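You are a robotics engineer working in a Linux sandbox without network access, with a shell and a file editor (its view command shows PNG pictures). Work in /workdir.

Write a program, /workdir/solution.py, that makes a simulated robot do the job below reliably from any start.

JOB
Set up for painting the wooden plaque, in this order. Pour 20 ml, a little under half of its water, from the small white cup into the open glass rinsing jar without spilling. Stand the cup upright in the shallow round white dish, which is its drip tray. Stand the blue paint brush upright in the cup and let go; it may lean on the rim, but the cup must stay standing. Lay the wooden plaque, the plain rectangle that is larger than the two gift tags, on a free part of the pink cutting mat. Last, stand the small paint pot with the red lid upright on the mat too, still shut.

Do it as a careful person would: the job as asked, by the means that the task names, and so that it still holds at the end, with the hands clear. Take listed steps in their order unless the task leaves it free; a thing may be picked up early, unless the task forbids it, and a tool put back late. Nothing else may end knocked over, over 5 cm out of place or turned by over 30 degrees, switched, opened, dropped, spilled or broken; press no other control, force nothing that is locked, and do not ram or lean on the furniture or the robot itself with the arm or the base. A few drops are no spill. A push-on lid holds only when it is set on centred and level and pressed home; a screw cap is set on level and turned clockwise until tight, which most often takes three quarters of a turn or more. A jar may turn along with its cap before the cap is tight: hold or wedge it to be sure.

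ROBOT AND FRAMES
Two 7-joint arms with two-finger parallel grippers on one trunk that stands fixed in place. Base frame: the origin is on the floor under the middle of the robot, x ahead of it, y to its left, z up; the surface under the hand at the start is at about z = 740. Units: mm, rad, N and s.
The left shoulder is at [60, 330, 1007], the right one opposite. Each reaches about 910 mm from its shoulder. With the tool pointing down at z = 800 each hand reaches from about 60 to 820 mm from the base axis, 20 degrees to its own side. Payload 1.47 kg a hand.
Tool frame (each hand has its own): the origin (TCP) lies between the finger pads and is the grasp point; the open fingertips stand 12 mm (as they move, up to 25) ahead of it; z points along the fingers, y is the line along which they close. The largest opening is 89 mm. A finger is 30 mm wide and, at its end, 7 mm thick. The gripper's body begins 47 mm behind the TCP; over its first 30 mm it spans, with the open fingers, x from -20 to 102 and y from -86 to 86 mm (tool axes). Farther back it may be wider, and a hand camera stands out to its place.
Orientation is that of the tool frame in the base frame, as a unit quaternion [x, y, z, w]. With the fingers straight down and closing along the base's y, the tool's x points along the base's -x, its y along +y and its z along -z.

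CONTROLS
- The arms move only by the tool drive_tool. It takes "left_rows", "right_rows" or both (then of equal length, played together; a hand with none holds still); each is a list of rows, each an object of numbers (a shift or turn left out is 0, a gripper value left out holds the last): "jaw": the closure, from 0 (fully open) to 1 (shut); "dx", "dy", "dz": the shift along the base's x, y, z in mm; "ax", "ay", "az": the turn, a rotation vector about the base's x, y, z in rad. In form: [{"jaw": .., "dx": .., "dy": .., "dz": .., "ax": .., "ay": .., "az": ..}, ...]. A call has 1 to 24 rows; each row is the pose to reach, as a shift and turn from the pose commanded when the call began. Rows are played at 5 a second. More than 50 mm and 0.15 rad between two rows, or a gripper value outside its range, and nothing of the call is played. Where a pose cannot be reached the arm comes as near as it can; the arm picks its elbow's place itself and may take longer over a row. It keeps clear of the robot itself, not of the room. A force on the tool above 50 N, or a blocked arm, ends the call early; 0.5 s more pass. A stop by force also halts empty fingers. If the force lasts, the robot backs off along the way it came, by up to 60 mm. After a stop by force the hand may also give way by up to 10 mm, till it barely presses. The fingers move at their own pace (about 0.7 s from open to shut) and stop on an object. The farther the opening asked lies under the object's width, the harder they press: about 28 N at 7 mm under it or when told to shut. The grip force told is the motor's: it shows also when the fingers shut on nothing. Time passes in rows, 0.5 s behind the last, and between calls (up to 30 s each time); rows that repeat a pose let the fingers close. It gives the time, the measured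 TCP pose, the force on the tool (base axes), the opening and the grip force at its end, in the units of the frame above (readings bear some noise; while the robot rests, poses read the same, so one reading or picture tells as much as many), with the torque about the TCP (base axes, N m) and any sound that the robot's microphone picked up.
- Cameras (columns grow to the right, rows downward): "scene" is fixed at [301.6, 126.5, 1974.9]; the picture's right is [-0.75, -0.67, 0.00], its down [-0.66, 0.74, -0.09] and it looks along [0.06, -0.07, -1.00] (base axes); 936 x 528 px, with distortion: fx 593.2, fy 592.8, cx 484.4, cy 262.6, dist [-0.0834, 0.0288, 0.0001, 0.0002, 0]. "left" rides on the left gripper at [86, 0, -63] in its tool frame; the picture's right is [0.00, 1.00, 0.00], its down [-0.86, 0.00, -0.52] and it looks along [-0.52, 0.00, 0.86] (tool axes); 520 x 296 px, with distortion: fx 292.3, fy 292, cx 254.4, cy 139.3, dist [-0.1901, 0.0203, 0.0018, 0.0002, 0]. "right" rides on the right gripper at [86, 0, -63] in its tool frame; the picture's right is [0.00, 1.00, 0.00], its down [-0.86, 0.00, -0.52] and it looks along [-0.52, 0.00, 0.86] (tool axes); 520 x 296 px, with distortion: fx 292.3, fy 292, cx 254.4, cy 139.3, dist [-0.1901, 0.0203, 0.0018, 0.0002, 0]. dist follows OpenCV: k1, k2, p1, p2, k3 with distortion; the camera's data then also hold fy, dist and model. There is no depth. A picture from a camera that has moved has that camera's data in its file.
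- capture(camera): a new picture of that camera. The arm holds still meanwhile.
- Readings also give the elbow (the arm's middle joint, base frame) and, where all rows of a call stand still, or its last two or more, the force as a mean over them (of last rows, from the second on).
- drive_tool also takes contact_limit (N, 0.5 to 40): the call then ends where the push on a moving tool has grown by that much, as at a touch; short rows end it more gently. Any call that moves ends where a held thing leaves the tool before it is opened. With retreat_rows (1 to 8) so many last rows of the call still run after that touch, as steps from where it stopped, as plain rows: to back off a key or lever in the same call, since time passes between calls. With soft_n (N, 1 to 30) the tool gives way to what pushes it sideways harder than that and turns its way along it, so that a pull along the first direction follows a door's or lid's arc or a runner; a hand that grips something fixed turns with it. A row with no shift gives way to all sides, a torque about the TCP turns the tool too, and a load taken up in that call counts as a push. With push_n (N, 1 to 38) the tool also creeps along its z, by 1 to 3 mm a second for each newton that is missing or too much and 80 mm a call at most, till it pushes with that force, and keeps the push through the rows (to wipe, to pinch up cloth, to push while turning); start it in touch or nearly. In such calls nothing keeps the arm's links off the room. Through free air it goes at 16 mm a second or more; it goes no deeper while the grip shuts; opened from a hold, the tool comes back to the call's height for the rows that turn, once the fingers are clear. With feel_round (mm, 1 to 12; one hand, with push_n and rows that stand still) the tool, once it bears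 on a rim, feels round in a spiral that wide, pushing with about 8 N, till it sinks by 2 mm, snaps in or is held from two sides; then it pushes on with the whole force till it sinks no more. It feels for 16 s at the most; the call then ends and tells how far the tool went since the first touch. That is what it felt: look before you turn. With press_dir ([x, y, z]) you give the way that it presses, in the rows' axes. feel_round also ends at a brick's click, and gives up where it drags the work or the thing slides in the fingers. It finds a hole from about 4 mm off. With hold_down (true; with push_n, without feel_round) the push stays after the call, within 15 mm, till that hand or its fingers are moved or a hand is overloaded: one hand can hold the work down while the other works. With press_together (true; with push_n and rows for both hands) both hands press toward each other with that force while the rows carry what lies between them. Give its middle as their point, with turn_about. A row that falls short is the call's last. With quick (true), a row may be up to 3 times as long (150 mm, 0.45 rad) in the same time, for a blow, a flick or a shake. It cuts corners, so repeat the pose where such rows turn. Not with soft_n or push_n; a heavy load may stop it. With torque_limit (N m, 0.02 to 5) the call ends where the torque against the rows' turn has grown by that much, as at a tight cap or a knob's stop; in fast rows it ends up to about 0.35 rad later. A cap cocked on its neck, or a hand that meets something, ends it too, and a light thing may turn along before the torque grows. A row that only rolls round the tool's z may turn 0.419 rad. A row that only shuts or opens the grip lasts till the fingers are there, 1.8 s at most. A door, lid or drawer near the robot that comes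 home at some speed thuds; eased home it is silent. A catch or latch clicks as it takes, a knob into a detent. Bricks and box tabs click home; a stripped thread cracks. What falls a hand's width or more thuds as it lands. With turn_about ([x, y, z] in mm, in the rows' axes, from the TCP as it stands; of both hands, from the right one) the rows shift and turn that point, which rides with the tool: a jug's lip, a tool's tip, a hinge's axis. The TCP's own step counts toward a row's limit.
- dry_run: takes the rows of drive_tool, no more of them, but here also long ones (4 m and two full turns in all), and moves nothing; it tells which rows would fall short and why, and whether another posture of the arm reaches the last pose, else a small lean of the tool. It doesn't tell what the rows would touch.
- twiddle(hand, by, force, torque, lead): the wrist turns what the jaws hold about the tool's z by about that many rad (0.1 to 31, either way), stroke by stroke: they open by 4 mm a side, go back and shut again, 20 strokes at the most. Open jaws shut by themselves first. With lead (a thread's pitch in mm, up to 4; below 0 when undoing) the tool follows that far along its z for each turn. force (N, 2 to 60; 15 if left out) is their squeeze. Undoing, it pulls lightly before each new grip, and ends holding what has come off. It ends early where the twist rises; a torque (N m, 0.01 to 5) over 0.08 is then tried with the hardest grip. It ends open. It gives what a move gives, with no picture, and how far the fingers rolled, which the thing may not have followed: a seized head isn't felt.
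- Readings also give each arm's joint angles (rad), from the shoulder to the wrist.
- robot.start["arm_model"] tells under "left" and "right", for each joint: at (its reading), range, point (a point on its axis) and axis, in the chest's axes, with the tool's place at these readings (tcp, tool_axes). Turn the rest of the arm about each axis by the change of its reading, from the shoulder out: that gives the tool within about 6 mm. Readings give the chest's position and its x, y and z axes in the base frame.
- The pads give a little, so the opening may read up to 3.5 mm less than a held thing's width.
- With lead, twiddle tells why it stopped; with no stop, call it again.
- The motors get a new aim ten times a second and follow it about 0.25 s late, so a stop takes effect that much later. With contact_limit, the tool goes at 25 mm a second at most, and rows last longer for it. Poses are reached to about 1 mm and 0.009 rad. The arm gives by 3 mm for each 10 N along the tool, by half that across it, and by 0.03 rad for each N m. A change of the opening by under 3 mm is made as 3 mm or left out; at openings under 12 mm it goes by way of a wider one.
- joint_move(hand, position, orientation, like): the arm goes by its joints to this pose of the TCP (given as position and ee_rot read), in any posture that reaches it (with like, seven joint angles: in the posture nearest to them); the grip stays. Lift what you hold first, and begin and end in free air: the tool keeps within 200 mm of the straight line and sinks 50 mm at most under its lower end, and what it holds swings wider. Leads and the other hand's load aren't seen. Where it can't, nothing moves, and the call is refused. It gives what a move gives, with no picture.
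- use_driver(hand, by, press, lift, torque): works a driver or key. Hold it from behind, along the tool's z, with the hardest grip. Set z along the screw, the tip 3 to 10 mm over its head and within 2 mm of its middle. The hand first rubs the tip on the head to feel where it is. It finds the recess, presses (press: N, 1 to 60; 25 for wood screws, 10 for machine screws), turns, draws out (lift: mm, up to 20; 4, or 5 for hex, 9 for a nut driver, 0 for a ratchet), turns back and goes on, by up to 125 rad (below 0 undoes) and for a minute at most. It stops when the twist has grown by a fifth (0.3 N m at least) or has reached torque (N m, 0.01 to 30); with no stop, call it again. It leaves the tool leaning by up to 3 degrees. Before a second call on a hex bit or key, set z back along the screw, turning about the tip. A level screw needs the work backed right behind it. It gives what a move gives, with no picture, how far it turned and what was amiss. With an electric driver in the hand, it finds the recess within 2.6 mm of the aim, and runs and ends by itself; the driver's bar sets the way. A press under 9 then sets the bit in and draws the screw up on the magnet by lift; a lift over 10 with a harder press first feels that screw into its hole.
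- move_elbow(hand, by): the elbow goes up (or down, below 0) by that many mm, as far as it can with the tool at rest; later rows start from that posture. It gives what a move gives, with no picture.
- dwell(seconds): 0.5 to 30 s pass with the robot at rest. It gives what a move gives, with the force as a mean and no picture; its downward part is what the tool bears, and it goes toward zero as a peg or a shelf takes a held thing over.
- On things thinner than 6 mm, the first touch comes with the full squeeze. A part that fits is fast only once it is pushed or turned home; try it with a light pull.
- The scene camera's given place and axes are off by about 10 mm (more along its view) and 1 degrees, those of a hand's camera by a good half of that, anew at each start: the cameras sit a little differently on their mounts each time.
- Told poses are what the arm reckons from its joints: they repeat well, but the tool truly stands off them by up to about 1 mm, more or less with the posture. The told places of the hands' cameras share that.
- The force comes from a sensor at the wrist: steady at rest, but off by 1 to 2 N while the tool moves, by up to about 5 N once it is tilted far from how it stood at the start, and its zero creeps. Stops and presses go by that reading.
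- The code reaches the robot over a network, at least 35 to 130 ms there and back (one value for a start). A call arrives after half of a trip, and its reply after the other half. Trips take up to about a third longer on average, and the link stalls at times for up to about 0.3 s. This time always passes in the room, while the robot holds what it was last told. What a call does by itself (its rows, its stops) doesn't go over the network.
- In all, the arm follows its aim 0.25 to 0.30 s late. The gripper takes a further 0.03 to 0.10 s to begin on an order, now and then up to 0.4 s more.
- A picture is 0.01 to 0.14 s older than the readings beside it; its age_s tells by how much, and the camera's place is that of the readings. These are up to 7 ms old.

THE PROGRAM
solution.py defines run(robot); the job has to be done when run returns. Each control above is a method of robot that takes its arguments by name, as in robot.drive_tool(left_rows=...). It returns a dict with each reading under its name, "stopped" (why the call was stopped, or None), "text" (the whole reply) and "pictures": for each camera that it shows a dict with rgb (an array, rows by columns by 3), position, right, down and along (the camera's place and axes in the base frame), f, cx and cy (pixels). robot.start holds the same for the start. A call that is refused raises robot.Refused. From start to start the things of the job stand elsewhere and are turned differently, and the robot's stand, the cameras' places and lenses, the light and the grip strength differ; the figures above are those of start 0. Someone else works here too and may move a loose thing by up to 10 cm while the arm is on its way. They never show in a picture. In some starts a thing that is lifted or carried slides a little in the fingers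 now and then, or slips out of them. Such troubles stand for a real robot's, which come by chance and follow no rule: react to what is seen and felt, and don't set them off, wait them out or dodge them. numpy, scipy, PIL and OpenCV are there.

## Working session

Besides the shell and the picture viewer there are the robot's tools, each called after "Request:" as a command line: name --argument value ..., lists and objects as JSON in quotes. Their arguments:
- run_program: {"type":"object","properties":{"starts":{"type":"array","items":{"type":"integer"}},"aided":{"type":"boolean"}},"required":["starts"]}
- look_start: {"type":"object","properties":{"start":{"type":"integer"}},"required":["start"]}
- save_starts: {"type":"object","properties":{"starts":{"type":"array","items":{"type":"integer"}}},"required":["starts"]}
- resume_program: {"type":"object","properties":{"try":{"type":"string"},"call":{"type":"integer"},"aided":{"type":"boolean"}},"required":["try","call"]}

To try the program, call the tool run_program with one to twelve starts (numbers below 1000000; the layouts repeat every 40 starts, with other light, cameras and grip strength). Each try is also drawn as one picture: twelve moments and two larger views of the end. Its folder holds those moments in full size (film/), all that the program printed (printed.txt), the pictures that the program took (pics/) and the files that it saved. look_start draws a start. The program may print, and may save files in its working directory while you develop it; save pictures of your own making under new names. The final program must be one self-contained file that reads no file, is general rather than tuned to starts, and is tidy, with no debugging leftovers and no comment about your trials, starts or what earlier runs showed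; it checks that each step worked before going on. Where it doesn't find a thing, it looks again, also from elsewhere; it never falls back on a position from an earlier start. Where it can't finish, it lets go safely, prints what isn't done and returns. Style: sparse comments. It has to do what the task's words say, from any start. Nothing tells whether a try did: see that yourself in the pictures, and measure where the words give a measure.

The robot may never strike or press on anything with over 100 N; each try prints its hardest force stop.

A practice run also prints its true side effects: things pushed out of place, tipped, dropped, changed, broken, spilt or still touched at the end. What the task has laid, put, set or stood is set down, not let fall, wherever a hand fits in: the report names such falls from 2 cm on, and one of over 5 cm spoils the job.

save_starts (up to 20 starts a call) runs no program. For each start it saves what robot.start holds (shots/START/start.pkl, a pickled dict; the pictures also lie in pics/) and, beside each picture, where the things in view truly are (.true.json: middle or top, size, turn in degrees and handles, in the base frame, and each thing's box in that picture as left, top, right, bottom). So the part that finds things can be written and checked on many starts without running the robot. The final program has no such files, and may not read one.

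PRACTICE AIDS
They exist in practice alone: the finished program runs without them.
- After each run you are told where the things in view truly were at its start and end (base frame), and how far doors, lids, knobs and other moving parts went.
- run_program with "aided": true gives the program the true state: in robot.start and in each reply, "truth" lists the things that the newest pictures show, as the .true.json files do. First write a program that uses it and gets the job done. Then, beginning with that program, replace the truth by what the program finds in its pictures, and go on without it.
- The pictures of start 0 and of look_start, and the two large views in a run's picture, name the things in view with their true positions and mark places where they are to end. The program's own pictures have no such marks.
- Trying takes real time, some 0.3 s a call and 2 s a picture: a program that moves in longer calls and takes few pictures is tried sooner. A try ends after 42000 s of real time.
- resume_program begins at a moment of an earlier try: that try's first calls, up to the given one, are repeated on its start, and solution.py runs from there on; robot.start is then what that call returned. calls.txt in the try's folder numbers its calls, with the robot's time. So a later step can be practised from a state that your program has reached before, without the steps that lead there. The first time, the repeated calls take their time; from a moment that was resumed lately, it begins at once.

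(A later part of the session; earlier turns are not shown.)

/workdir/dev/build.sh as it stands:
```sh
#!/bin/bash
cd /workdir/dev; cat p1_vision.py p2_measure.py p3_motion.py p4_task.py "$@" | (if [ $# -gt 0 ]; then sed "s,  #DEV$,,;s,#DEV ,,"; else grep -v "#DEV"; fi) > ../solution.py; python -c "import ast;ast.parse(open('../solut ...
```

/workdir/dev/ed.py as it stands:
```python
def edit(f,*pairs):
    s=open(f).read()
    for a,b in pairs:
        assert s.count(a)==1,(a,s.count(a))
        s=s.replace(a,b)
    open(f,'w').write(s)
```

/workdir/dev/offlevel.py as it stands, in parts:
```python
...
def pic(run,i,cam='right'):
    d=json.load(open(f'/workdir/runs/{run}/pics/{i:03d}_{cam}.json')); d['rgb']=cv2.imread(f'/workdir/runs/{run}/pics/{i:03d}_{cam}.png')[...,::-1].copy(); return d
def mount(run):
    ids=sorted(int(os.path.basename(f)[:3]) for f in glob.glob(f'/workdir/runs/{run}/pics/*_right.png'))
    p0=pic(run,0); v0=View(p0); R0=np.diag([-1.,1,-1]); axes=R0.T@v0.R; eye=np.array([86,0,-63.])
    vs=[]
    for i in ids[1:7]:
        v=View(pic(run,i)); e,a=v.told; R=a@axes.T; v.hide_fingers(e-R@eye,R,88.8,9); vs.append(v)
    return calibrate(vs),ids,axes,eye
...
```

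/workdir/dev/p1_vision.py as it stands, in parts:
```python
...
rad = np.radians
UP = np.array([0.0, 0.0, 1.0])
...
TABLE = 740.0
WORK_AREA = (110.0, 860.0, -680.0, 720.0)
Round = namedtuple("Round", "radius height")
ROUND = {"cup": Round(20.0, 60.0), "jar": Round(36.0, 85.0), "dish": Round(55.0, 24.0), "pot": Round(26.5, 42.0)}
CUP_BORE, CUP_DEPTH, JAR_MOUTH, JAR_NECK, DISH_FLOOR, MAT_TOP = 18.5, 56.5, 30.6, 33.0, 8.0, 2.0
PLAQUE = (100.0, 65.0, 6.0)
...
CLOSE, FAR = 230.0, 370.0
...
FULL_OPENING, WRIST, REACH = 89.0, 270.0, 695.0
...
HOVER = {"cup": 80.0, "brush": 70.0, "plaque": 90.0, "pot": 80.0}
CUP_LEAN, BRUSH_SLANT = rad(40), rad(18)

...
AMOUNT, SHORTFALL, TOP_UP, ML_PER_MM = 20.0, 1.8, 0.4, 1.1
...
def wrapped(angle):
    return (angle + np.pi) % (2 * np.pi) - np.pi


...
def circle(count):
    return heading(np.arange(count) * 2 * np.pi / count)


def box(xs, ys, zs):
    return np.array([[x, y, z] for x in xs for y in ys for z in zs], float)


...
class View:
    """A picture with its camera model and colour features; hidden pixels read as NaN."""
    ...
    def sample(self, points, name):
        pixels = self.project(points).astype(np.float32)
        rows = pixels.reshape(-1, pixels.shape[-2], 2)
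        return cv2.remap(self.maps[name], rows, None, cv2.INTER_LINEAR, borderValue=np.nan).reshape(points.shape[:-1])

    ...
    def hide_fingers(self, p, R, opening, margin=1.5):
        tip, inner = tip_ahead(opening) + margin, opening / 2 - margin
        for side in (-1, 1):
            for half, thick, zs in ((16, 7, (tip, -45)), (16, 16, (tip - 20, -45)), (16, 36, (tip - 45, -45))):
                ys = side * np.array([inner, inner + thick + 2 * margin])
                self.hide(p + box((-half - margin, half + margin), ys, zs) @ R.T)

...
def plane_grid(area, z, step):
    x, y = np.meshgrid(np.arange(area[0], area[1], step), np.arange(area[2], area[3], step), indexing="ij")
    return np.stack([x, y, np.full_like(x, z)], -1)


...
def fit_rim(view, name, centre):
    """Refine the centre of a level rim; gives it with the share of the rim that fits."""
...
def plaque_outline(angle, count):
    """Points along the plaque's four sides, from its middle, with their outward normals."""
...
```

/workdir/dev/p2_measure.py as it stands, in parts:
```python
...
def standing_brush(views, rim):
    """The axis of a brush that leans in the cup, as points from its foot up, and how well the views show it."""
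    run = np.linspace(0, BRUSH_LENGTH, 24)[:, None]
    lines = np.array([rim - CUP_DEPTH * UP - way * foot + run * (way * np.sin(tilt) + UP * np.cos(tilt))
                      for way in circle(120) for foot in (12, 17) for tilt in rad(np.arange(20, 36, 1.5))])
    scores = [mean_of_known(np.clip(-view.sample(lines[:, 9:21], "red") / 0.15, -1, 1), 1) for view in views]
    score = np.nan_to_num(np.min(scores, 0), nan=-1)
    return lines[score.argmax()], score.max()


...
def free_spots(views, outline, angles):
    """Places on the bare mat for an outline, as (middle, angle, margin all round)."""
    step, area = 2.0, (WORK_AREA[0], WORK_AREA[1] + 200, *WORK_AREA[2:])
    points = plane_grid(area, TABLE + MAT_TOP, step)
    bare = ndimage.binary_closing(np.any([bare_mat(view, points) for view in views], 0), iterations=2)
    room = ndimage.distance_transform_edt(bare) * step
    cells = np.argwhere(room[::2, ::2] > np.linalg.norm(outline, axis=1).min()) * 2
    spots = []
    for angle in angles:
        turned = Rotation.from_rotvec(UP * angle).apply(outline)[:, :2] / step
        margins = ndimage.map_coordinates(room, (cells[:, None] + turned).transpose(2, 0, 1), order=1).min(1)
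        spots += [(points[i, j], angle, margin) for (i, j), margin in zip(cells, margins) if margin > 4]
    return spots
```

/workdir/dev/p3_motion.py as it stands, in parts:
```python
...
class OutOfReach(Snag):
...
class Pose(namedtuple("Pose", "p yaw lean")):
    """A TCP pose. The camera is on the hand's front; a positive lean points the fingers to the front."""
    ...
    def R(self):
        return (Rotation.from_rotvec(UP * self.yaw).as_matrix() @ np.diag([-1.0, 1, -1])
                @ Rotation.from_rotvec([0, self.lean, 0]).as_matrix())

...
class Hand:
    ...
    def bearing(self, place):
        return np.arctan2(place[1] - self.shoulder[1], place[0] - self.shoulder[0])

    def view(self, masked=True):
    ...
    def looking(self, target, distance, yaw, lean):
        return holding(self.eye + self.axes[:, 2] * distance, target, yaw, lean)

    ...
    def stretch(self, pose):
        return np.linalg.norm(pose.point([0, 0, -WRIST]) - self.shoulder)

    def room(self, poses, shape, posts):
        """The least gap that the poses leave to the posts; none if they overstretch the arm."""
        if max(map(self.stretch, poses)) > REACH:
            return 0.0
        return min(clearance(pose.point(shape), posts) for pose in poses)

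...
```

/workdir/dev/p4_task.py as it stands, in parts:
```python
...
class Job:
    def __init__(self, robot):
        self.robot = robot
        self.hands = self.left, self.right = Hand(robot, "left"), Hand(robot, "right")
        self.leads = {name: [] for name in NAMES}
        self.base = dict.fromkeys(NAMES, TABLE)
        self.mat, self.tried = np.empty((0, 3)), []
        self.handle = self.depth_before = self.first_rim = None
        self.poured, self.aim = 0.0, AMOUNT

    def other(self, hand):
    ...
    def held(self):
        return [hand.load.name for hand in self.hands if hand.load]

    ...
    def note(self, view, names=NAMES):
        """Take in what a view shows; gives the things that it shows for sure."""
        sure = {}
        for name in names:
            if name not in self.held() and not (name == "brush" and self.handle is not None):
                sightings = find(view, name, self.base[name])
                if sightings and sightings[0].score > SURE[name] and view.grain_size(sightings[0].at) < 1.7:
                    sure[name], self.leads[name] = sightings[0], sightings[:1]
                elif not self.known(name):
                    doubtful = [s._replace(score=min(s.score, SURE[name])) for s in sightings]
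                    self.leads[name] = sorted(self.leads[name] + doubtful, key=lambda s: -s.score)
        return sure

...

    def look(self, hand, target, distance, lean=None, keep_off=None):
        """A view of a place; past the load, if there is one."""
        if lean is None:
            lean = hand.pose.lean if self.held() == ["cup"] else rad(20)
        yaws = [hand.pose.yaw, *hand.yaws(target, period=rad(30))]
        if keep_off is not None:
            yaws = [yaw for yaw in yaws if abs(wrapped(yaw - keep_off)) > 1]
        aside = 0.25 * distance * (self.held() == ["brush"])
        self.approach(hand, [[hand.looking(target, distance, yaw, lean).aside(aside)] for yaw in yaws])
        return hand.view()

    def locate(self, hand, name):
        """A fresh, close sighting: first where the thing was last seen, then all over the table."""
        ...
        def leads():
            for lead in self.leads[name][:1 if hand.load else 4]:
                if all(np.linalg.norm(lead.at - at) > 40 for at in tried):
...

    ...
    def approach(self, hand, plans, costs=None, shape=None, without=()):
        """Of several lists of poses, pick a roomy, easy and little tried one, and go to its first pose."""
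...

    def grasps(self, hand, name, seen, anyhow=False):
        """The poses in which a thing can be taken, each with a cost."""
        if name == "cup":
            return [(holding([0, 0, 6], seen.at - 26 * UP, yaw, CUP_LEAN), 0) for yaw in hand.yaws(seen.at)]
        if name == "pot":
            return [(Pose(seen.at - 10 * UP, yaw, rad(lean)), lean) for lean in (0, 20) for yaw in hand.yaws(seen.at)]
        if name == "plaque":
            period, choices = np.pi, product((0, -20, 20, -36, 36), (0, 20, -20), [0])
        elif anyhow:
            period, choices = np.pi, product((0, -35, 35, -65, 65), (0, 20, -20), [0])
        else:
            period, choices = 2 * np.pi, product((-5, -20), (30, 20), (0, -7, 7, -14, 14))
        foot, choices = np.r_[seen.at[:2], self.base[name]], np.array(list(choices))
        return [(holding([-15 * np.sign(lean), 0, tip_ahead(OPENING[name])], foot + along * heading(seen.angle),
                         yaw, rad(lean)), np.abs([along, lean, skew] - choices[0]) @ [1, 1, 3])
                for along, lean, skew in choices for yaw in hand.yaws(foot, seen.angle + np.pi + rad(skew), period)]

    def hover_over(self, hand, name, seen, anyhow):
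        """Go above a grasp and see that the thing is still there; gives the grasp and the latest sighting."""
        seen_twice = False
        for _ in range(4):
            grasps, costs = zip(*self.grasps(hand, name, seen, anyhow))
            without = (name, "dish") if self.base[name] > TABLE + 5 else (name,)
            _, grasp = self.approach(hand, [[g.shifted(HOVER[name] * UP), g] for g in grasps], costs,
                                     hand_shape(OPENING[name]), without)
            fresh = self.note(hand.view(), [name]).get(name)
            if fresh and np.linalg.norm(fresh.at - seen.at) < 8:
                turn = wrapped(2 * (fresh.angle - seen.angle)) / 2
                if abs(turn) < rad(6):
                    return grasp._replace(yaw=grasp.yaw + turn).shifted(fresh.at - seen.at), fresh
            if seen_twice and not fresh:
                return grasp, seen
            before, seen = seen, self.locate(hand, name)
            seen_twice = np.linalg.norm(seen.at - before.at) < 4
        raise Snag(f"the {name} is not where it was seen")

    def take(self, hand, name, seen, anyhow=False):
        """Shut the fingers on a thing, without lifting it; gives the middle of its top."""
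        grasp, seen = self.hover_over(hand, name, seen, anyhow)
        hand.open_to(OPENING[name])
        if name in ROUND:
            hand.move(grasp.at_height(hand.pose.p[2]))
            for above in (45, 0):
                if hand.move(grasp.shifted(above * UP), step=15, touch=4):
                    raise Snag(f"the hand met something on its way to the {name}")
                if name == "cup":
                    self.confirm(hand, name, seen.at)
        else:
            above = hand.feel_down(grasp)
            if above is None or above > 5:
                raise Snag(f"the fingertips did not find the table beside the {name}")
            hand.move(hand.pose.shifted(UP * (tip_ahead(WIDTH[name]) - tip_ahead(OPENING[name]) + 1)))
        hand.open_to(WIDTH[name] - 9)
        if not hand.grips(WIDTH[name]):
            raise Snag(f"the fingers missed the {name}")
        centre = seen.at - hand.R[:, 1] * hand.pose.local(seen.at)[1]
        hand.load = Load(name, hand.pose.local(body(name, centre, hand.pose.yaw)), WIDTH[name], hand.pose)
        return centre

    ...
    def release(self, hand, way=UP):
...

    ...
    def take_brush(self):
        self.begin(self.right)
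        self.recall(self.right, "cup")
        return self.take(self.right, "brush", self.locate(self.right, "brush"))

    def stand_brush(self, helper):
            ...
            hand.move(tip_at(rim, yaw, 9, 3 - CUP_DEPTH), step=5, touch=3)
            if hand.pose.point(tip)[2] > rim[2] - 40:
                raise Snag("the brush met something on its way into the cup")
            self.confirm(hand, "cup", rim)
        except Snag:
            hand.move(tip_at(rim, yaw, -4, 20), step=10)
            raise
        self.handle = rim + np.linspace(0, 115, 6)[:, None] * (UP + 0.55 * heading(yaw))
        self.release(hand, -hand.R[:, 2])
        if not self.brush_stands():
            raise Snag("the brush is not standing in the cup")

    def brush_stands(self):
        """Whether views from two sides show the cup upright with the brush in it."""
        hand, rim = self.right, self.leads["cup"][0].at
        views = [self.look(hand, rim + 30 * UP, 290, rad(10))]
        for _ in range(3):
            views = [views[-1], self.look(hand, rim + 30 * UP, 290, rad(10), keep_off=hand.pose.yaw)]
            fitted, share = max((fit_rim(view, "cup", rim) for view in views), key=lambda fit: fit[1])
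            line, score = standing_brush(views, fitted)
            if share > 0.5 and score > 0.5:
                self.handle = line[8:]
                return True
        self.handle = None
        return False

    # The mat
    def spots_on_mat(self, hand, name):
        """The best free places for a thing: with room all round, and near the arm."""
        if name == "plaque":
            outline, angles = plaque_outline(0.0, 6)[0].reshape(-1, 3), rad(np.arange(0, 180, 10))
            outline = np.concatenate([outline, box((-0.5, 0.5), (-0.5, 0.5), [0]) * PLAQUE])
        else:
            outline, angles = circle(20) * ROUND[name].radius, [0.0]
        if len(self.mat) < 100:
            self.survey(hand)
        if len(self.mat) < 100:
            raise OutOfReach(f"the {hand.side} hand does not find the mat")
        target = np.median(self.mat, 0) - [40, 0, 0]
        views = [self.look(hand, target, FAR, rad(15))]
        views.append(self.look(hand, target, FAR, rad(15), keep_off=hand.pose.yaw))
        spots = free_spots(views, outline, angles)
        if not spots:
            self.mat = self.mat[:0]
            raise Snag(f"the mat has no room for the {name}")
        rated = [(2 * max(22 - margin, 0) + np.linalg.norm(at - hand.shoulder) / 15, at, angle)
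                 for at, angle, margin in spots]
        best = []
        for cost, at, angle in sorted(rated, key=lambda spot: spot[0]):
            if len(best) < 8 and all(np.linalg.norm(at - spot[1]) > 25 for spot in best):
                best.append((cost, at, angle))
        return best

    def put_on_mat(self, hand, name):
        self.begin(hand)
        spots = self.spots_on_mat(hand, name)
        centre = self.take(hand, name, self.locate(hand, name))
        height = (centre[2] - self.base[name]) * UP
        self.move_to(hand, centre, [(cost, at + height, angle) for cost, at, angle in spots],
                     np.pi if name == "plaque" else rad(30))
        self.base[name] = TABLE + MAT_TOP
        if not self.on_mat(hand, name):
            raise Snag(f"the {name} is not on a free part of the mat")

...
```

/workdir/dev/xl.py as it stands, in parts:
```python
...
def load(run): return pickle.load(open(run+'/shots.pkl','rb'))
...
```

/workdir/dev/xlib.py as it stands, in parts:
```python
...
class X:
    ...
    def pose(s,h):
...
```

View /workdir/runs/037_start25/film.png

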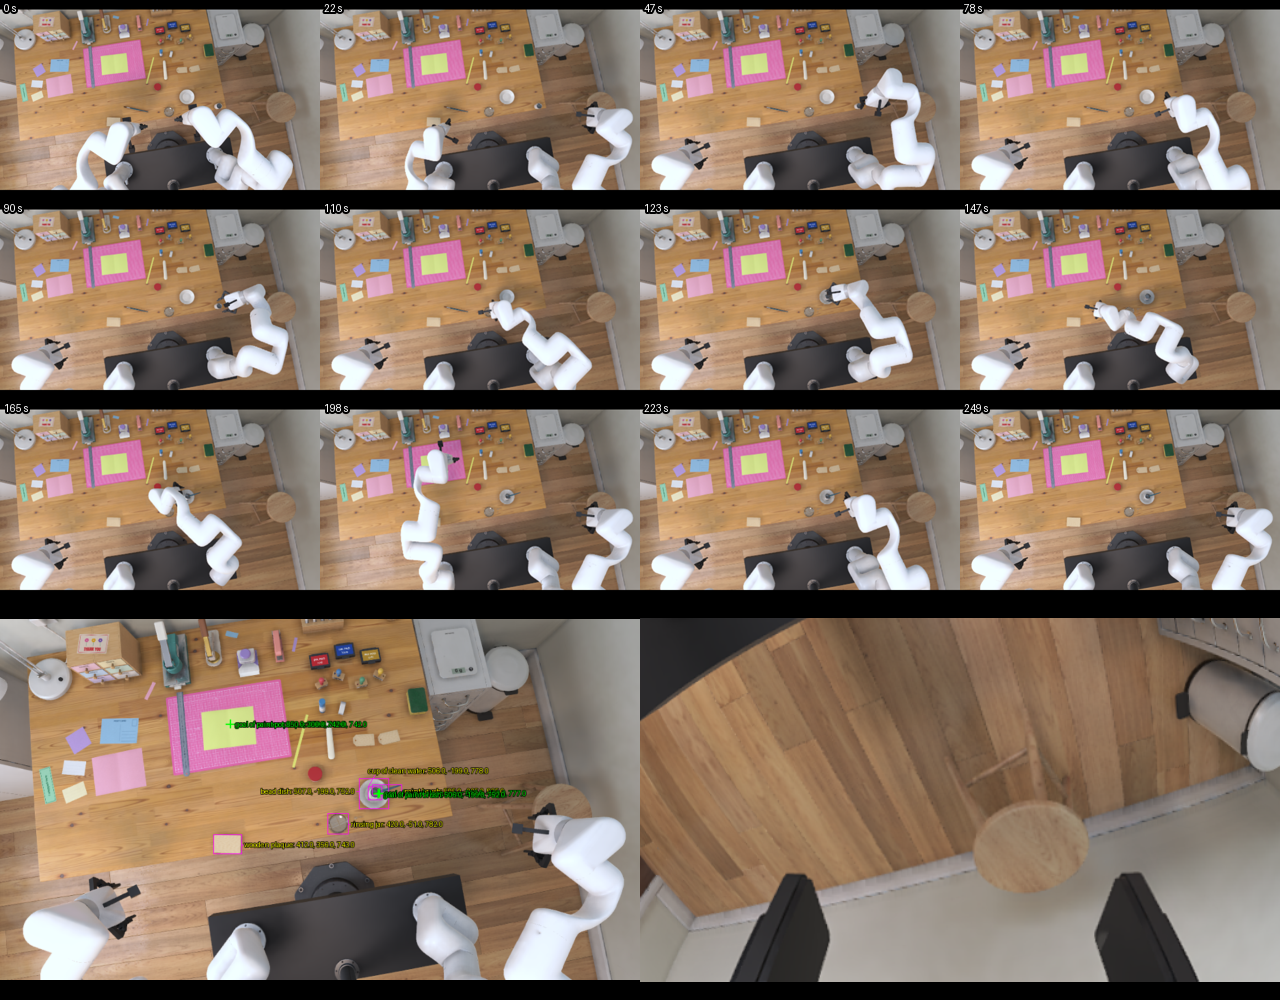

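```bash
cd /workdir && ls shots | tr '\n' ' '; python - <<'E'
import json,glob
for d in sorted(glob.glob('/workdir/shots/*'),key=lambda s:int(s.split('/')[-1])):
    f=glob.glob(d+'/pics/*scene.true.json')
    if not f: continue
    T=json.load(open(f[0])); T=T if isinstance(T,list) else T.get('things',T)
    o=[]
    for t in T:
        if t['name'] in('pink cutting mat','paint pot'): o.append((t['name'][:9],t.get('top',t.get('centre'))[:2]))
    print(d.split('/')[-1],o,end=' | ')
E
tail -32 runs/037_start25/calls.txt | tr '\n' ';'
```

```text
0 1 10 11 12 13 14 15 16 17 18 19 2 3 4 5 6 7 8 9 0 [('pink cutt', [750.0, 300.0]), ('paint pot', [510.0, 0.0])] | 1 [('pink cutt', [700.0, 300.0]), ('paint pot', [460.0, 0.0])] | 2 [('pink cutt', [650.0, 350.0]), ('paint pot', [410.0, 50.0])] | 3 [('pink cutt', [700.0, 250.0]), ('paint pot', [460.0, -50.0])] | 4 [('pink cutt', [700.0, 300.0]), ('paint pot', [460.0, 0.0])] | 5 [('pink cutt', [650.0, 250.0]), ('paint pot', [410.0, -50.0])] | 6 [('pink cutt', [750.0, 200.0]), ('paint pot', [510.0, -100.0])] | 7 [('pink cutt', [700.0, 300.0]), ('paint pot', [460.0, 0.0])] | 8 [('pink cutt', [700.0, 350.0]), ('paint pot', [460.0, 50.0])] | 9 [('pink cutt', [700.0, 300.0]), ('paint pot', [460.0, 0.0])] | 10 [('pink cutt', [650.0, 300.0]), ('paint pot', [410.0, 0.0])] | 11 [('pink cutt', [650.0, 250.0]), ('paint pot', [410.0, -50.0])] | 12 [('pink cutt', [650.0, 300.0]), ('paint pot', [410.0, 0.0])] | 13 [('pink cutt', [650.0, 350.0]), ('paint pot', [410.0, 50.0])] | 14 [('pink cutt', [650.0, 350.0]), ('paint pot', [410.0, 50.0])] | 15 [('pink cutt', [650.0, 350.0]), ('paint pot', [410.0, 50.0])] | 16 [('pink cutt', [700.0, 300.0]), ('paint pot', [460.0, 0.0])] | 17 [('pink cutt', [700.0, 350.0]), ('paint pot', [460.0, 50.0])] | 18 [('pink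 cutt', [650.0, 300.0]), ('paint pot', [410.0, 0.0])] | 19 [('pink cutt', [650.0, 300.0]), ('paint pot', [410.0, 0.0])] | 145 198.4 s capture;146 199.5 s dwell;147 203.6 s joint_move;148 204.7 s dwell;149 206.6 s joint_move;150 207.7 s dwell;151 208.7 s dwell;152 210.8 s joint_move;153 212.8 s joint_move;154 212.9 s dry_run;155 216.1 s drive_tool;156 216.1 s capture;157 217.2 s dwell;158 219.9 s joint_move;159 221.0 s dwell;160 223.0 s joint_move;161 224.1 s dwell;162 225.2 s dwell;163 227.1 s joint_move;164 229.8 s joint_move;165 229.8 s dry_run;166 234.5 s drive_tool;167 234.6 s capture;168 235.7 s dwell;169 239.1 s joint_move;170 240.1 s dwell;171 242.2 s joint_move;172 243.2 s dwell;173 244.3 s dwell;174 247.0 s joint_move;175 248.0 s dwell;176 249.1 s dwell;
```

```bash
cd /workdir/runs/037_start29 && python - <<'E'
import cv2,numpy as np,glob,os
fs=sorted(glob.glob('pics/*.png'))
fs=[f for f in fs if 108<=int(os.path.basename(f)[:3])<=250]
print([os.path.basename(f)[:5] for f in fs])
ims=[]
for f in fs[:30]:
    im=cv2.resize(cv2.imread(f),(312,178)); cv2.putText(im,os.path.basename(f)[:5],(4,16),0,.6,(0,255,255),2); ims.append(im)
c=5
while len(ims)%c: ims.append(ims[0]*0)
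cv2.imwrite('/tmp/m.png',np.vstack([np.hstack(ims[i:i+c]) for i in range(0,len(ims),c)]))
E
sed -n '/^def find/,$p' /workdir/dev/p1_vision.py | head -150
```

```text
['111_r', '114_r', '117_r', '124_r', '133_r', '142_r', '146_r', '147_r', '150_r', '157_r', '160_r', '166_l', '169_l', '173_l', '176_l', '196_l', '203_l', '206_l', '209_l', '212_l', '231_l', '238_r', '242_r', '245_r', '248_r']
def find_round(view, name, base):
    """Sightings of an upright round thing, by the middle of its top."""
    plan = Plan(view, base + ROUND[name].height)
    if plan.empty:
        return []
    cues = [(plan[feature], *rest) for feature, *rest in ring_cues(name, plan.step)]
    votes = []
    for spoke in circle(28):
        each = [(plan.shifted(plane, spoke * high) - plan.shifted(plane, spoke * low)) / size if low else
                (plan.shifted(plane, spoke * high) - size) / 0.1 for plane, high, low, size in cues]
        votes.append(np.clip(np.min(each, 0), -0.3, 1))
    votes = np.array(votes)
    score = np.nansum(votes, 0) / np.maximum(np.isfinite(votes).sum(0), 22)
    sightings = []
    for cell in plan.peaks(score, 0.3):
        centre, share = fit_rim(view, name, plan.points[cell])
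        if share > 0.3 and np.linalg.norm(centre - plan.points[cell]) < 8:
            sightings.append(Sighting(centre, 0.0, (score[cell] + share) / 2))
    return sightings


def off_wood(view, points):
    """How far the colour is toward the pink of the mat or the green of the card on it."""
    return np.clip(2 * view.sample(points, "pink"), 0, 0.4) + np.clip(-4 * view.sample(points, "red"), 0, 0.3)


def plaque_outline(angle, count):
    """Points along the plaque's four sides, from its middle, with their outward normals."""
    along, across = heading(angle), heading(angle + np.pi / 2)
    spread = np.linspace(-0.42, 0.42, count)[:, None]
    sides = [(s * n, s * n * depth / 2 + spread * length * t)
             for n, t, depth, length in ((along, across, PLAQUE[0], PLAQUE[1]), (across, along, PLAQUE[1], PLAQUE[0]))
             for s in (-1, 1)]
    return np.array([points for _, points in sides]), np.array([np.tile(n, (count, 1)) for n, _ in sides])


def fit_plaque(view, centre, angle):
    blur = view.grain_size(centre)
    for reach in (9.0, 4.0, 1.5 + 2 * blur):
        points, normals = plaque_outline(angle, 16)
        offsets = np.linspace(-reach, reach, 41)
        lines = centre + points[:, :, None] + normals[:, :, None] * offsets[:, None]
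        found, strength = edge_offsets(view.sample(lines, "white") - 2 * off_wood(view, lines), offsets, max(blur, 0.7))
        good = strength > 0.02
        if good.sum() < 16:
            return Sighting(centre, angle, 0.0)
        terms = np.concatenate([normals[..., :2], np.cross(points, normals)[..., 2:] / 50], -1)
        step = optimize.least_squares(lambda d: np.r_[terms[good] @ d - found[good], 0.05 * d], np.zeros(3),
                                      loss="cauchy", f_scale=1.0).x
        centre, angle = centre + np.r_[step[:2], 0], angle + step[2] / 50
    shares = (good & (np.abs(terms @ step - found) < 1.5 + blur)).mean(1)
    return Sighting(centre, angle, (shares.mean() + shares.min()) / 2)


def find_plaque(view, base):
    """Sightings of the plaque lying flat, by the middle of its top and the heading of its long side."""
    plan = Plan(view, base + PLAQUE[2], 2.0)
    if plan.empty:
        return []
    grain, pale, red = (cv2.GaussianBlur(plan[name], (3, 3), 0.7) for name in ("grain", "pale", "red"))
    plane = grain - cv2.GaussianBlur(off_wood(view, plan.points), (3, 3), 0.7)
    wooden = np.where(np.isfinite(pale), (pale > -0.8) & (pale < -0.1) & (red > -0.05) & (red < 0.3), 0.6)
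    inside = cv2.blur(wooden.astype(np.float32), (int(50 / plan.step) | 1,) * 2)
    angles, scores = rad(np.arange(0, 180, 6)), []
    for angle in angles:
        points, normals = plaque_outline(angle, 4)
        sides = []
        for side, normal in zip(points, normals[:, 0]):
            edge = np.clip((plan.shifted(plane, -4 * normal) - plan.shifted(plane, 4 * normal)) / 0.12, -1, 1)
            edge = np.nan_to_num(edge, nan=0.2)
            sides.append(np.mean([np.nan_to_num(plan.shifted(edge, point)) for point in side], 0))
        scores.append((np.mean(sides, 0) + np.min(sides, 0)) / 2)
    scores = np.array(scores)
    score = scores.max(0) * inside
    fits = [(fit_plaque(view, plan.points[cell], angles[scores[:, cell[0], cell[1]].argmax()]), score[cell])
            for cell in plan.peaks(score, 0.3)]
    return [fit._replace(score=(fit.score + coarse) / 2) for fit, coarse in fits if fit.score > 0.3]


def find_brush(view):
    """Sightings of the lying brush, by its middle and the heading of its bristles."""
    plan = Plan(view, TABLE + BRUSH_AXIS)
    if plan.empty:
        return []
    red = plan["red"]
    known = np.isfinite(red)
    teal = np.where(known, -red, -1).astype(np.float32)
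    span = cv2.getStructuringElement(cv2.MORPH_ELLIPSE, (int(18 / plan.step) | 1,) * 2)
    thin = teal - cv2.morphologyEx(teal, cv2.MORPH_OPEN, span)
    mask = known & (thin > 0.12) & (teal > 0.02) & (plan["pale"] > -0.1)
    labels, _ = ndimage.label(mask, np.ones((3, 3)))
    sightings = []
    for label in np.argsort(-np.bincount(labels.ravel())[1:])[:4] + 1:
        points = plan.points[labels == label]
        if len(points) * plan.step ** 2 > 150:
            centre = points.mean(0)
            axis = np.linalg.svd(points - centre, full_matrices=False)[2][0]
            if np.ptp(points @ axis) > 50:
                sightings.append(fit_brush(view, centre, np.arctan2(axis[1], axis[0])))
    return [s for s in sightings if s.score > 0.3]


def fit_brush(view, centre, angle):
    blur = view.grain_size(centre)
    run, across = np.arange(-170.0, 170.0, 0.5), np.linspace(-9, 9, 37)
    for _ in range(2):
        axis, side = heading(angle), heading(angle + np.pi / 2)
        teal = -view.sample(centre + run[::4, None, None] * axis + across[:, None] * side, "red")
        weight = np.clip(np.nan_to_num(teal, nan=0) - np.nan_to_num(teal, nan=9).max(1, keepdims=True) * 0.3, 0, None)
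        good = np.isfinite(teal).all(1) & (np.nan_to_num(teal).max(1) > 0.04) & (np.abs(run[::4]) < 90)
        if good.sum() < 15:
            return Sighting(centre, angle, 0.0)
        middles = (weight[good] * across).sum(1) / weight[good].sum(1)
        line = optimize.least_squares(lambda d: d[0] + d[1] * run[::4][good] / 50 - middles, np.zeros(2),
                                      loss="cauchy", f_scale=0.5).x
        centre, angle = centre + line[0] * side, angle + line[1] / 50
    best = Sighting(centre, angle, 0.0)
    for turn in (angle, angle + np.pi):
        ferrule, score = brush_marks(view, centre, heading(turn), run)
        if score > best.score:
            best = Sighting(centre + (ferrule[1] + BRISTLES - BRUSH_LENGTH / 2) * heading(turn), turn, score)
    return best


def brush_marks(view, origin, axis, run):
    """Where along a line the brush's ferrule begins and ends, and how much the line looks like the brush."""
    line, blur = origin + run[:, None] * axis, view.grain_size(origin)
    red, pale, white = (view.sample(line, name) for name in ("red", "pale", "white"))
    teal = np.clip(-(red + 0.05) / 0.1, -1, 1)
    metal = np.clip(np.minimum((pale + 0.35) / 0.15, (red + 0.15) / 0.1), -1, 1)
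    brown = np.clip(np.minimum(red - 0.12, -white - 0.15) / 0.1, -1, 1)

    def over(values, start, end):
        sums = np.r_[0, np.cumsum(np.nan_to_num(values))]
        first, last = (np.clip(np.arange(len(run)) + int(2 * d), 0, len(run)) for d in (start, end))
        return (sums[last] - sums[first]) / (2 * (end - start))

    joint, tail = BRISTLES - BRUSH_HEAD, BRISTLES - BRUSH_LENGTH
    score = (2 * over(teal, tail + 20, joint) + 2 * over(metal, joint + 1, -1) + 2 * over(brown, 1, 15)
             - over(np.clip(teal, 0, 1), tail - 20, tail - 3)) / 6
    ends = run[score.argmax()] + np.array([joint, 0.0])
    for k, profile in enumerate((-red, white)):
        near = np.abs(run - ends[k]) < 8
        if near.sum() > 16:
            edge, strength = edge_offsets(profile[near], run[near], max(blur, 0.8))
            ends[k] = edge if strength > 0.04 else ends[k]
    return ends, score.max()


def find(view, name, base=TABLE):
```

View /tmp/m.png

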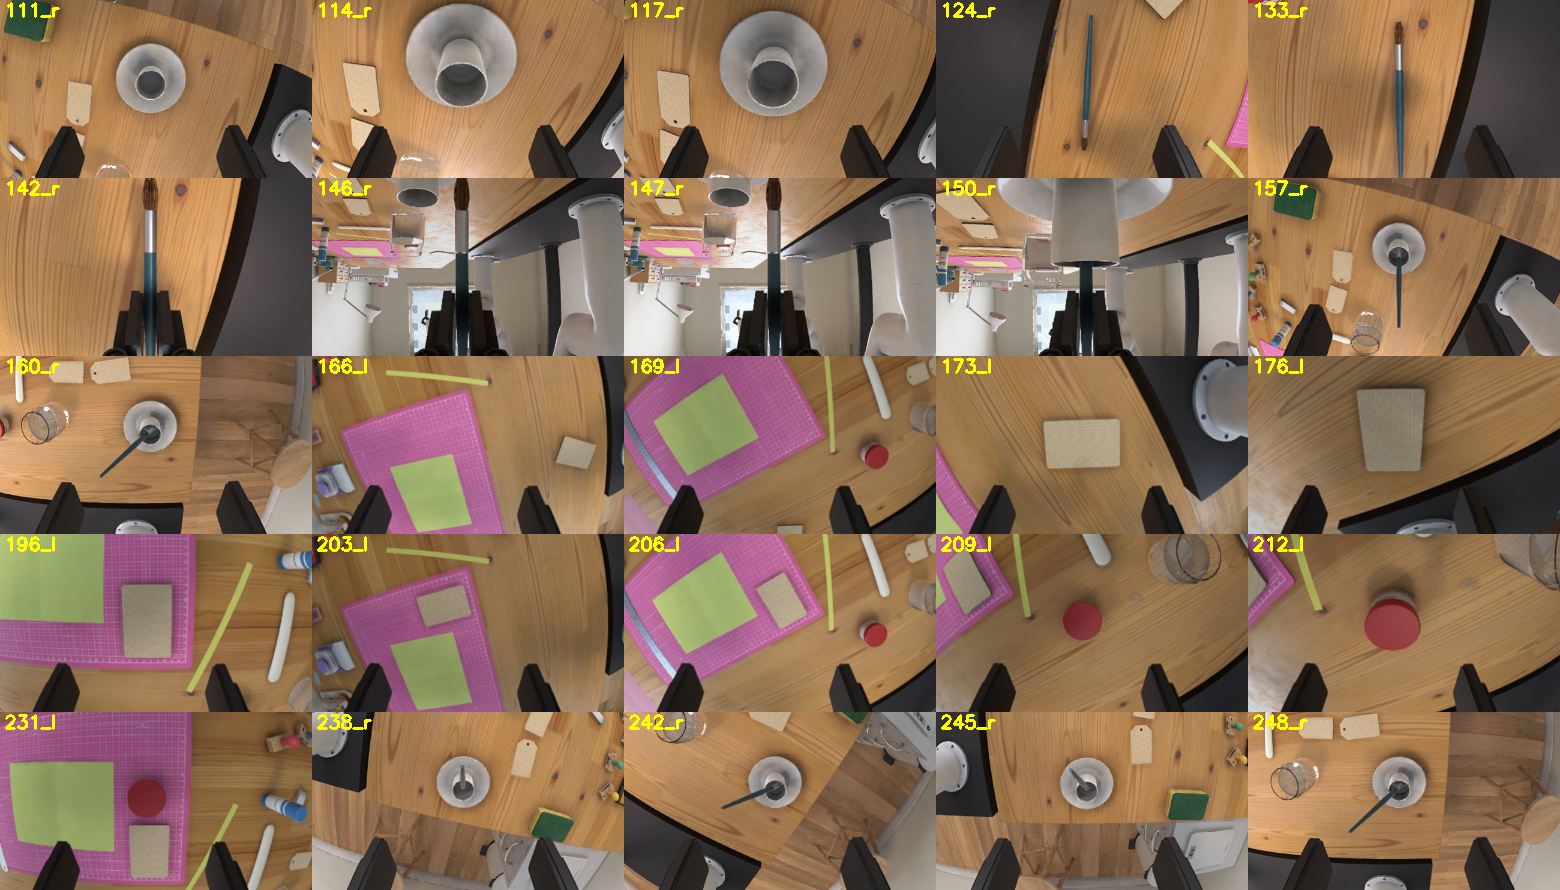

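```bash
cd /workdir/dev && cat > offbrush.py <<'E'
from offlevel import *
run=sys.argv[1]; m,ids,axes,eye=mount(run); rim=np.array(eval(sys.argv[2]),float)
def V(i):
    v=View(pic(run,i),m); e,ax=v.told; R=ax@axes.T; v.hide_fingers(e-R@eye,R,88.8,1.5); return v
for a in sys.argv[3:]:
    vs=[V(int(i)) for i in a.split(',')]
    fits=[fit_rim(v,'cup',rim) for v in vs]; fitted,share=max(fits,key=lambda f:f[1])
    line,score=standing_brush(vs,fitted)
    print(a,[(f[0].round(1),round(f[1],2)) for f in fits],round(score,2),line[12].round())
    for v in vs: print('   red',v.sample(line[None,8:23],'red').round(2)[0], 'light',v.sample(line[None,8:23:3],'light').round(1)[0])
E
python offbrush.py 037_start29 397,-375,808 157,160 238,242 242,245 245,248; sed -n '/^def ring_cues/,/^def find_round/p' p1_vision.py; ls ../runs/037_start29/pics | grep png | tail -32 | tr '\n' ' '
```

```text
157,160 [(array([ 396.9, -374.3,  808. ]), np.float64(0.94)), (array([ 396.8, -373.8,  808. ]), np.float64(0.9))] 1.0 [ 390. -347.  839.]
   red [-0.29 -0.3  -0.29 -0.29 -0.32 -0.32 -0.32 -0.34 -0.32 -0.3  -0.27 -0.28
 -0.24 -0.26 -0.25] light [5.2 5.2 5.2 5.2 5.2]
   red [-0.21 -0.25 -0.24 -0.25 -0.24 -0.25 -0.28 -0.3  -0.28 -0.28 -0.29 -0.31
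 -0.32 -0.24 -0.24] light [5.3 5.3 5.3 5.3 5.3]
238,242 [(array([ 396.4, -374.3,  808. ]), np.float64(0.91)), (array([ 396.5, -374.4,  808. ]), np.float64(0.93))] 0.17 [ 389. -345.  838.]
   red [-0.02 -0.02 -0.03 -0.02 -0.02 -0.03 -0.03 -0.02 -0.02 -0.   -0.   -0.02
 -0.09 -0.28 -0.17] light [5.8 5.7 5.7 5.6 5.6]
   red [-0.13 -0.14 -0.14 -0.16 -0.15 -0.14 -0.09 -0.03 -0.    0.04  0.06  0.11
  0.13  0.17  0.18] light [5.4 5.4 5.3 5.4 5.7]
242,245 [(array([ 396.5, -374.4,  808. ]), np.float64(0.93)), (array([ 396.3, -374.4,  808. ]), np.float64(0.92))] 0.36 [ 385. -345.  834.]
   red [-0.17 -0.2  -0.2  -0.2  -0.18 -0.16 -0.12 -0.08 -0.08 -0.02  0.07  0.08
  0.15  0.17  0.25] light [5.3 5.3 5.2 5.4 5.7]
   red [-0.04 -0.04 -0.03 -0.03 -0.04 -0.04 -0.02 -0.05 -0.05 -0.07 -0.14 -0.15
  0.03  0.33  0.28] light [5.7 5.7 5.6 5.6 6.3]
245,248 [(array([ 396.3, -374.4,  808. ]), np.float64(0.92)), (array([ 396.5, -374.5,  808. ]), np.float64(0.93))] 0.36 [ 385. -345.  834.]
   red [-0.04 -0.04 -0.04 -0.03 -0.04 -0.05 -0.02 -0.05 -0.05 -0.07 -0.14 -0.15
  0.03  0.32  0.28] light [5.7 5.7 5.6 5.6 6.3]
   red [-0.24 -0.26 -0.21 -0.25 -0.25 -0.25 -0.26 -0.25 -0.28 -0.29 -0.3  -0.27
 -0.28 -0.26 -0.31] light [5.3 5.3 5.3 5.3 5.3]
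def ring_cues(name, blur):
    """What holds all round a rim: (feature, radius that reads higher, radius that reads lower, by how much)."""
    r = ROUND[name].radius
    return {"cup": [("white", r - 0.7, r - 2.2 - 1.5 * blur, 0.2), ("white", r - 0.7, None, 0.1),
                    ("pale", 10.0, None, -0.3)],
            "jar": [("light", JAR_MOUTH + side * (1.5 + 1.8 * blur), JAR_MOUTH, 0.2) for side in (-1, 1)],
            "dish": [("white", r - 2 - blur, r + 2 + blur, 0.3), ("pale", r - 15, None, -0.3)],
            "pot": [("red", r - 2 - blur, None, 0.7), ("red", r - 2 - blur, r + 12, 0.25)]}[name]


def edge_offsets(profiles, offsets, width, ridge=False):
    """Where each profile falls most steeply, or has its darkest line, and how strongly."""
    step = offsets[1] - offsets[0]
    slope = ndimage.gaussian_filter1d(profiles, width / step, axis=-1, order=1, mode="nearest", truncate=2.5)
    slope *= width / step
    response = np.nan_to_num(np.gradient(slope, axis=-1) * width / step if ridge else -slope, nan=-9.0)
    best = np.clip(response.argmax(-1), 1, len(offsets) - 2)
    before, top, after = (np.take_along_axis(response, best[..., None] + k, -1)[..., 0] for k in (-1, 0, 1))
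    good = (top >= before) & (top >= after) & (np.minimum(before, after) > -1)
    fine = np.clip((after - before) / np.maximum(2 * (2 * top - before - after), 1e-9), -1, 1)
    return offsets[best] + fine * step, np.where(good, top, 0.0)


def fit_rim(view, name, centre):
    """Refine the centre of a level rim; gives it with the share of the rim that fits."""
    feature, radius, sign = {"cup": ("white", CUP_BORE, -1), "jar": ("light", JAR_MOUTH, 1),
                             "dish": ("white", ROUND["dish"].radius, 1), "pot": ("red", ROUND["pot"].radius, 1)}[name]
    blur, spokes = view.grain_size(centre), circle(90)
    away = (centre - view.p) / (view.p[2] - centre[2])
    if name == "pot":
        spokes = spokes[spokes @ away > -0.04]
    for reach in (3 + 2 * blur, 1 + 2 * blur):
        offsets = np.linspace(-reach, reach, 41)
        profiles = sign * view.sample(centre + spokes[:, None] * (radius + offsets)[:, None], feature)
        found, strength = edge_offsets(profiles, offsets, max(0.8 * blur, 0.5), name == "jar")
        good = strength > 0.025
        if good.sum() < 15:
            return centre, 0.0
        fit = optimize.least_squares(lambda d: np.r_[spokes[good, :2] @ d[:2] + d[2] - found[good], d[2]],
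                                     np.zeros(3), loss="cauchy", f_scale=0.5 * blur)
        centre = centre + np.r_[fit.x[:2], 0]
    return centre, (np.abs(fit.fun[:-1]) < 0.4 + 0.6 * blur).sum() / len(spokes)


def find_round(view, name, base):
257_scene.png 260_right.png 263_right.png 266_right.png 269_right.png 273_right.png 276_right.png 279_right.png 283_right.png 286_right.png 289_right.png 292_right.png 296_right.png 302_right.png 305_right.png 306_scene.png 309_right.png 312_right.png 315_right.png 318_right.png 321_right.png 325_right.png 328_right.png 331_right.png 334_right.png 337_right.png 341_right.png 348_right.png 351_right.png 355_right.png 360_left.png 363_left.png 
```

```bash
cd /workdir/dev && python - <<'E'
from ed import edit
edit('p1_vision.py',
('WORK_AREA = (110.0, 860.0, -680.0, 720.0)','WORK_AREA = (110.0, 900.0, -680.0, 720.0)'),
('CUP_LEAN, BRUSH_SLANT = rad(40), rad(18)','CUP_LEAN, BRUSH_SLANT, REACHING_LEANS = rad(40), rad(18), (0, 20, 30)'))
edit('p2_measure.py',
('''as points from its foot up, and how well the views show it."""''','''as points from its foot up, and how well two views show it."""'''),
('''    score = np.nan_to_num(np.min(scores, 0), nan=-1)
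''','''    score = np.sort(np.nan_to_num(scores, nan=-1), 0)[-2]
'''),
('''    step, area = 2.0, (WORK_AREA[0], WORK_AREA[1] + 200, *WORK_AREA[2:])
    points = plane_grid(area, TABLE + MAT_TOP, step)
''','''    step = 2.0
    points = plane_grid(WORK_AREA, TABLE + MAT_TOP, step)
'''),
('''    room = ndimage.distance_transform_edt(bare) * step
''','''    room = ndimage.distance_transform_edt(bare) * step
'''))
edit('p3_motion.py',
('''    def room(self, poses, shape, posts):
''','''    def reaches(self, place, yaw, lean):
        """Whether a load can be held over a place, leaning to either side."""
        return min(self.stretch(Pose(place + 75 * UP, yaw, side * lean)) for side in (-1, 1)) < REACH - 12

    def room(self, poses, shape, posts):
'''))
edit('p4_task.py',
('''        self.handle = self.depth_before = self.first_rim = None
        self.poured, self.aim = 0.0, AMOUNT
''','''        self.handle = self.depth_before = self.first_rim = None
        self.poured, self.aim, self.brush_in_cup = 0.0, AMOUNT, False
'''),
('''not (name == "brush" and self.handle is not None):''','''not (name == "brush" and self.brush_in_cup):'''),
('''    def look(self, hand, target, distance, lean=None, keep_off=None):
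        """A view of a place; past the load, if there is one."""
        if lean is None:
            lean = hand.pose.lean if self.held() == ["cup"] else rad(20)
        yaws = [hand.pose.yaw, *hand.yaws(target, period=rad(30))]
        if keep_off is not None:
            yaws = [yaw for yaw in yaws if abs(wrapped(yaw - keep_off)) > 1]
        aside = 0.25 * distance * (self.held() == ["brush"])
        self.approach(hand, [[hand.looking(target, distance, yaw, lean).aside(aside)] for yaw in yaws])
        return hand.view()
''','''    def look(self, hand, target, distance, lean=rad(20), keep_off=()):
        """A view of a place, past any load. If the arm allows, at this lean and away from the given yaws."""
        leans = [hand.pose.lean] if self.held() == ["cup"] else lean + rad([0, 15, 30])
        choices = list(product([hand.pose.yaw, *hand.yaws(target, period=rad(30))], leans))
        aside = 0.25 * distance * (self.held() == ["brush"])
        self.approach(hand, [[hand.looking(target, distance, *choice).aside(aside)] for choice in choices],
                      [450 * lean + 300 * any(abs(wrapped(yaw - off)) < 1 for off in keep_off) for yaw, lean in choices])
        return hand.view()
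'''),
('''    def grasps(self, hand, name, seen, anyhow=False):
        """The poses in which a thing can be taken, each with a cost."""
''','''    def grasps(self, hand, name, seen, anyhow=False, least_lean=0):
        """The poses in which a thing can be taken, each with a cost."""
        leans = [lean for lean in REACHING_LEANS if lean >= least_lean][:2]
'''),
('''for lean in (0, 20) for yaw in hand.yaws(seen.at)]''','''for lean in leans for yaw in hand.yaws(seen.at)]'''),
('''            period, choices = np.pi, product((0, -20, 20, -36, 36), (0, 20, -20), [0])
''','''            period, choices = np.pi, product((0, -20, 20, -36, 36), leans + [-20] * (least_lean <= 20), [0])
'''),
('''    def hover_over(self, hand, name, seen, anyhow):''','''    def hover_over(self, hand, name, seen, **style):'''),
('''zip(*self.grasps(hand, name, seen, anyhow))''','''zip(*self.grasps(hand, name, seen, **style))'''),
('''    def take(self, hand, name, seen, anyhow=False):''','''    def take(self, hand, name, seen, **style):'''),
('''self.hover_over(hand, name, seen, anyhow)''','''self.hover_over(hand, name, seen, **style)'''),
('''        return self.take(self.right, "brush", self.locate(self.right, "brush"))
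''','''        seen, self.handle = self.locate(self.right, "brush"), None
        return self.take(self.right, "brush", seen)
'''),
('''        self.release(hand, -hand.R[:, 2])
''','''        self.leads["brush"] = []
        self.release(hand, -hand.R[:, 2])
'''),
('''        """Whether views from two sides show the cup upright with the brush in it."""
        hand, rim = self.right, self.leads["cup"][0].at
        views = [self.look(hand, rim + 30 * UP, 290, rad(10))]
        for _ in range(3):
            views = [views[-1], self.look(hand, rim + 30 * UP, 290, rad(10), keep_off=hand.pose.yaw)]
            fitted, share = max((fit_rim(view, "cup", rim) for view in views), key=lambda fit: fit[1])
            line, score = standing_brush(views, fitted)
            if share > 0.5 and score > 0.5:
                self.handle = line[8:]
                return True
        self.handle = None
        return False
''','''        """Whether views from two sides show the cup upright with the brush in it. Seen end on it loses its colour."""
        hand, rim = self.right, self.leads["cup"][0].at
        views, yaws = [self.look(hand, rim + 30 * UP, 290, rad(10))], []
        for _ in range(4):
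            yaws.append(hand.pose.yaw)
            views.append(self.look(hand, rim + 30 * UP, 290, rad(10), yaws))
            fitted, share = max((fit_rim(view, "cup", rim) for view in views), key=lambda fit: fit[1])
            line, score = standing_brush(views, fitted)
            self.brush_in_cup = share > 0.5 and score > 0.5
            if self.brush_in_cup:
                self.handle = line[8:]
                break
        return self.brush_in_cup
'''),
('''        """The best free places for a thing: with room all round, and near the arm."""
        if name == "plaque":
            outline, angles = plaque_outline(0.0, 6)[0].reshape(-1, 3), rad(np.arange(0, 180, 10))
            outline = np.concatenate([outline, box((-0.5, 0.5), (-0.5, 0.5), [0]) * PLAQUE])
        else:
            outline, angles = circle(20) * ROUND[name].radius, [0.0]
        if len(self.mat) < 100:
''','''        """The best free places for a thing, with room all round and near the arm, and the lean that reaches them."""
        if len(self.mat) < 100:
'''),
('''        views.append(self.look(hand, target, FAR, rad(15), keep_off=hand.pose.yaw))
        spots = free_spots(views, outline, angles)
''','''        views.append(self.look(hand, target, FAR, rad(15), [hand.pose.yaw]))
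        if name == "plaque":
            outline, angles = plaque_outline(0.0, 6)[0].reshape(-1, 3), rad(np.arange(0, 180, 10))
            outline = np.concatenate([outline, box((-0.5, 0.5), (-0.5, 0.5), [0]) * PLAQUE])
        else:
            outline, angles = circle(20) * ROUND[name].radius, [hand.bearing(target)]
        spots = free_spots(views, outline, angles)
'''),
('''        rated = [(2 * max(22 - margin, 0) + np.linalg.norm(at - hand.shoulder) / 15, at, angle)
                 for at, angle, margin in spots]
        best = []
        for cost, at, angle in sorted(rated, key=lambda spot: spot[0]):
            if len(best) < 8 and all(np.linalg.norm(at - spot[1]) > 25 for spot in best):
                best.append((cost, at, angle))
        return best
''','''        rated = [(2 * max(22 - margin, 0) + np.linalg.norm(at - hand.shoulder) / 15, at, angle)
                 for at, angle, margin in spots]
        best = {}
        for (cost, at, angle), lean in product(sorted(rated, key=lambda spot: spot[0]), REACHING_LEANS):
            kept = best.get(lean, [])
            if len(kept) < 8 and all(np.linalg.norm(at - spot[1]) > 25 for spot in kept):
                if hand.reaches(at, angle, rad(lean)):
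                    best[lean] = [*kept, (cost, at, angle)]
        if not best:
            raise OutOfReach(f"the {hand.side} hand does not reach a free part of the mat")
        lean = min(best, key=lambda lean: best[lean][0][0] + lean / 2)
        return best[lean], lean
'''),
('''        spots = self.spots_on_mat(hand, name)
        centre = self.take(hand, name, self.locate(hand, name))
''','''        spots, lean = self.spots_on_mat(hand, name)
        centre = self.take(hand, name, self.locate(hand, name), least_lean=lean)
'''))
E
grep -n "def free_spots" -A16 p2_measure.py; sed -n '/^def calibrate/,/^# -----/p' p1_vision.py; ./build.sh tail.py; awk 'length>120' p?_*.py
```

```text
65:def free_spots(views, outline, angles):
66-    """Places on the bare mat for an outline, as (middle, angle, margin all round)."""
67-    step = 2.0
68-    points = plane_grid(WORK_AREA, TABLE + MAT_TOP, step)
69-    bare = ndimage.binary_closing(np.any([bare_mat(view, points) for view in views], 0), iterations=2)
70-    room = ndimage.distance_transform_edt(bare) * step
71-    cells = np.argwhere(room[::2, ::2] > np.linalg.norm(outline, axis=1).min()) * 2
72-    spots = []
73-    for angle in angles:
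74-        turned = Rotation.from_rotvec(UP * angle).apply(outline)[:, :2] / step
75-        margins = ndimage.map_coordinates(room, (cells[:, None] + turned).transpose(2, 0, 1), order=1).min(1)
76-        spots += [(points[i, j], angle, margin) for (i, j), margin in zip(cells, margins) if margin > 4]
77-    return spots
def calibrate(views):
    """The mount correction that makes one camera's views agree on the table, or None."""
    mount = np.zeros(6)

    def cameras(index):
        return np.array([v.p for v in views])[index], np.array([v.R for v in views])[index]

    def on_table(index, rays):
        p, R = cameras(index)
        d = np.einsum("nij,nj->ni", R, rays)
        return (p + d * ((TABLE - p[:, 2]) / d[:, 2])[:, None])[:, :2]

    def misfit(guess):
        for view in views:
            view.correct(guess)
        gaps = np.einsum("nij,nj->ni", weights, on_table(a, rays_a) - on_table(b, rays_b))
        return np.r_[gaps.ravel(), guess[:3] / 10, guess[3:] / 0.02]

    for reach in (22, 4):
        found = match_patches(views, reach)
        if len(found) < 60:
            return None
        a, b, points_a, points_b, weights = map(np.array, zip(*found))
        rays_a, rays_b = (np.einsum("ni,nij->nj", points - cameras(index)[0], cameras(index)[1])
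                          for index, points in ((a, points_a), (b, points_b)))
        for scale in (3.0, 0.7):
            mount = optimize.least_squares(misfit, mount, loss="cauchy", f_scale=scale,
                                           x_scale=[1, 1, 1, 0.003, 0.003, 0.003]).x
        spread = np.median(np.abs(misfit(mount)))
    return mount if spread < 0.7 else None


# ---------------------------------------------------------------- finding things
        seen, lip = self.leads["jar"][0], self.grip[0] + ROUND["cup"].radius * np.array([np.cos(CUP_LEAN), 0, np.sin(CUP_LEAN)])
                      [450 * lean + 300 * any(abs(wrapped(yaw - off)) < 1 for off in keep_off) for yaw, lean in choices])
```

```bash
cd /workdir/dev && python - <<'E'
from ed import edit
edit('p4_task.py',
('''        self.approach(hand, [[hand.looking(target, distance, *choice).aside(aside)] for choice in choices],
                      [450 * lean + 300 * any(abs(wrapped(yaw - off)) < 1 for off in keep_off) for yaw, lean in choices])
''','''        costs = [450 * lean + 300 * any(abs(wrapped(yaw - off)) < 1 for off in keep_off) for yaw, lean in choices]
        self.approach(hand, [[hand.looking(target, distance, *choice).aside(aside)] for choice in choices], costs)
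'''))
E
./build.sh tail.py
```

```text
(no output)
```

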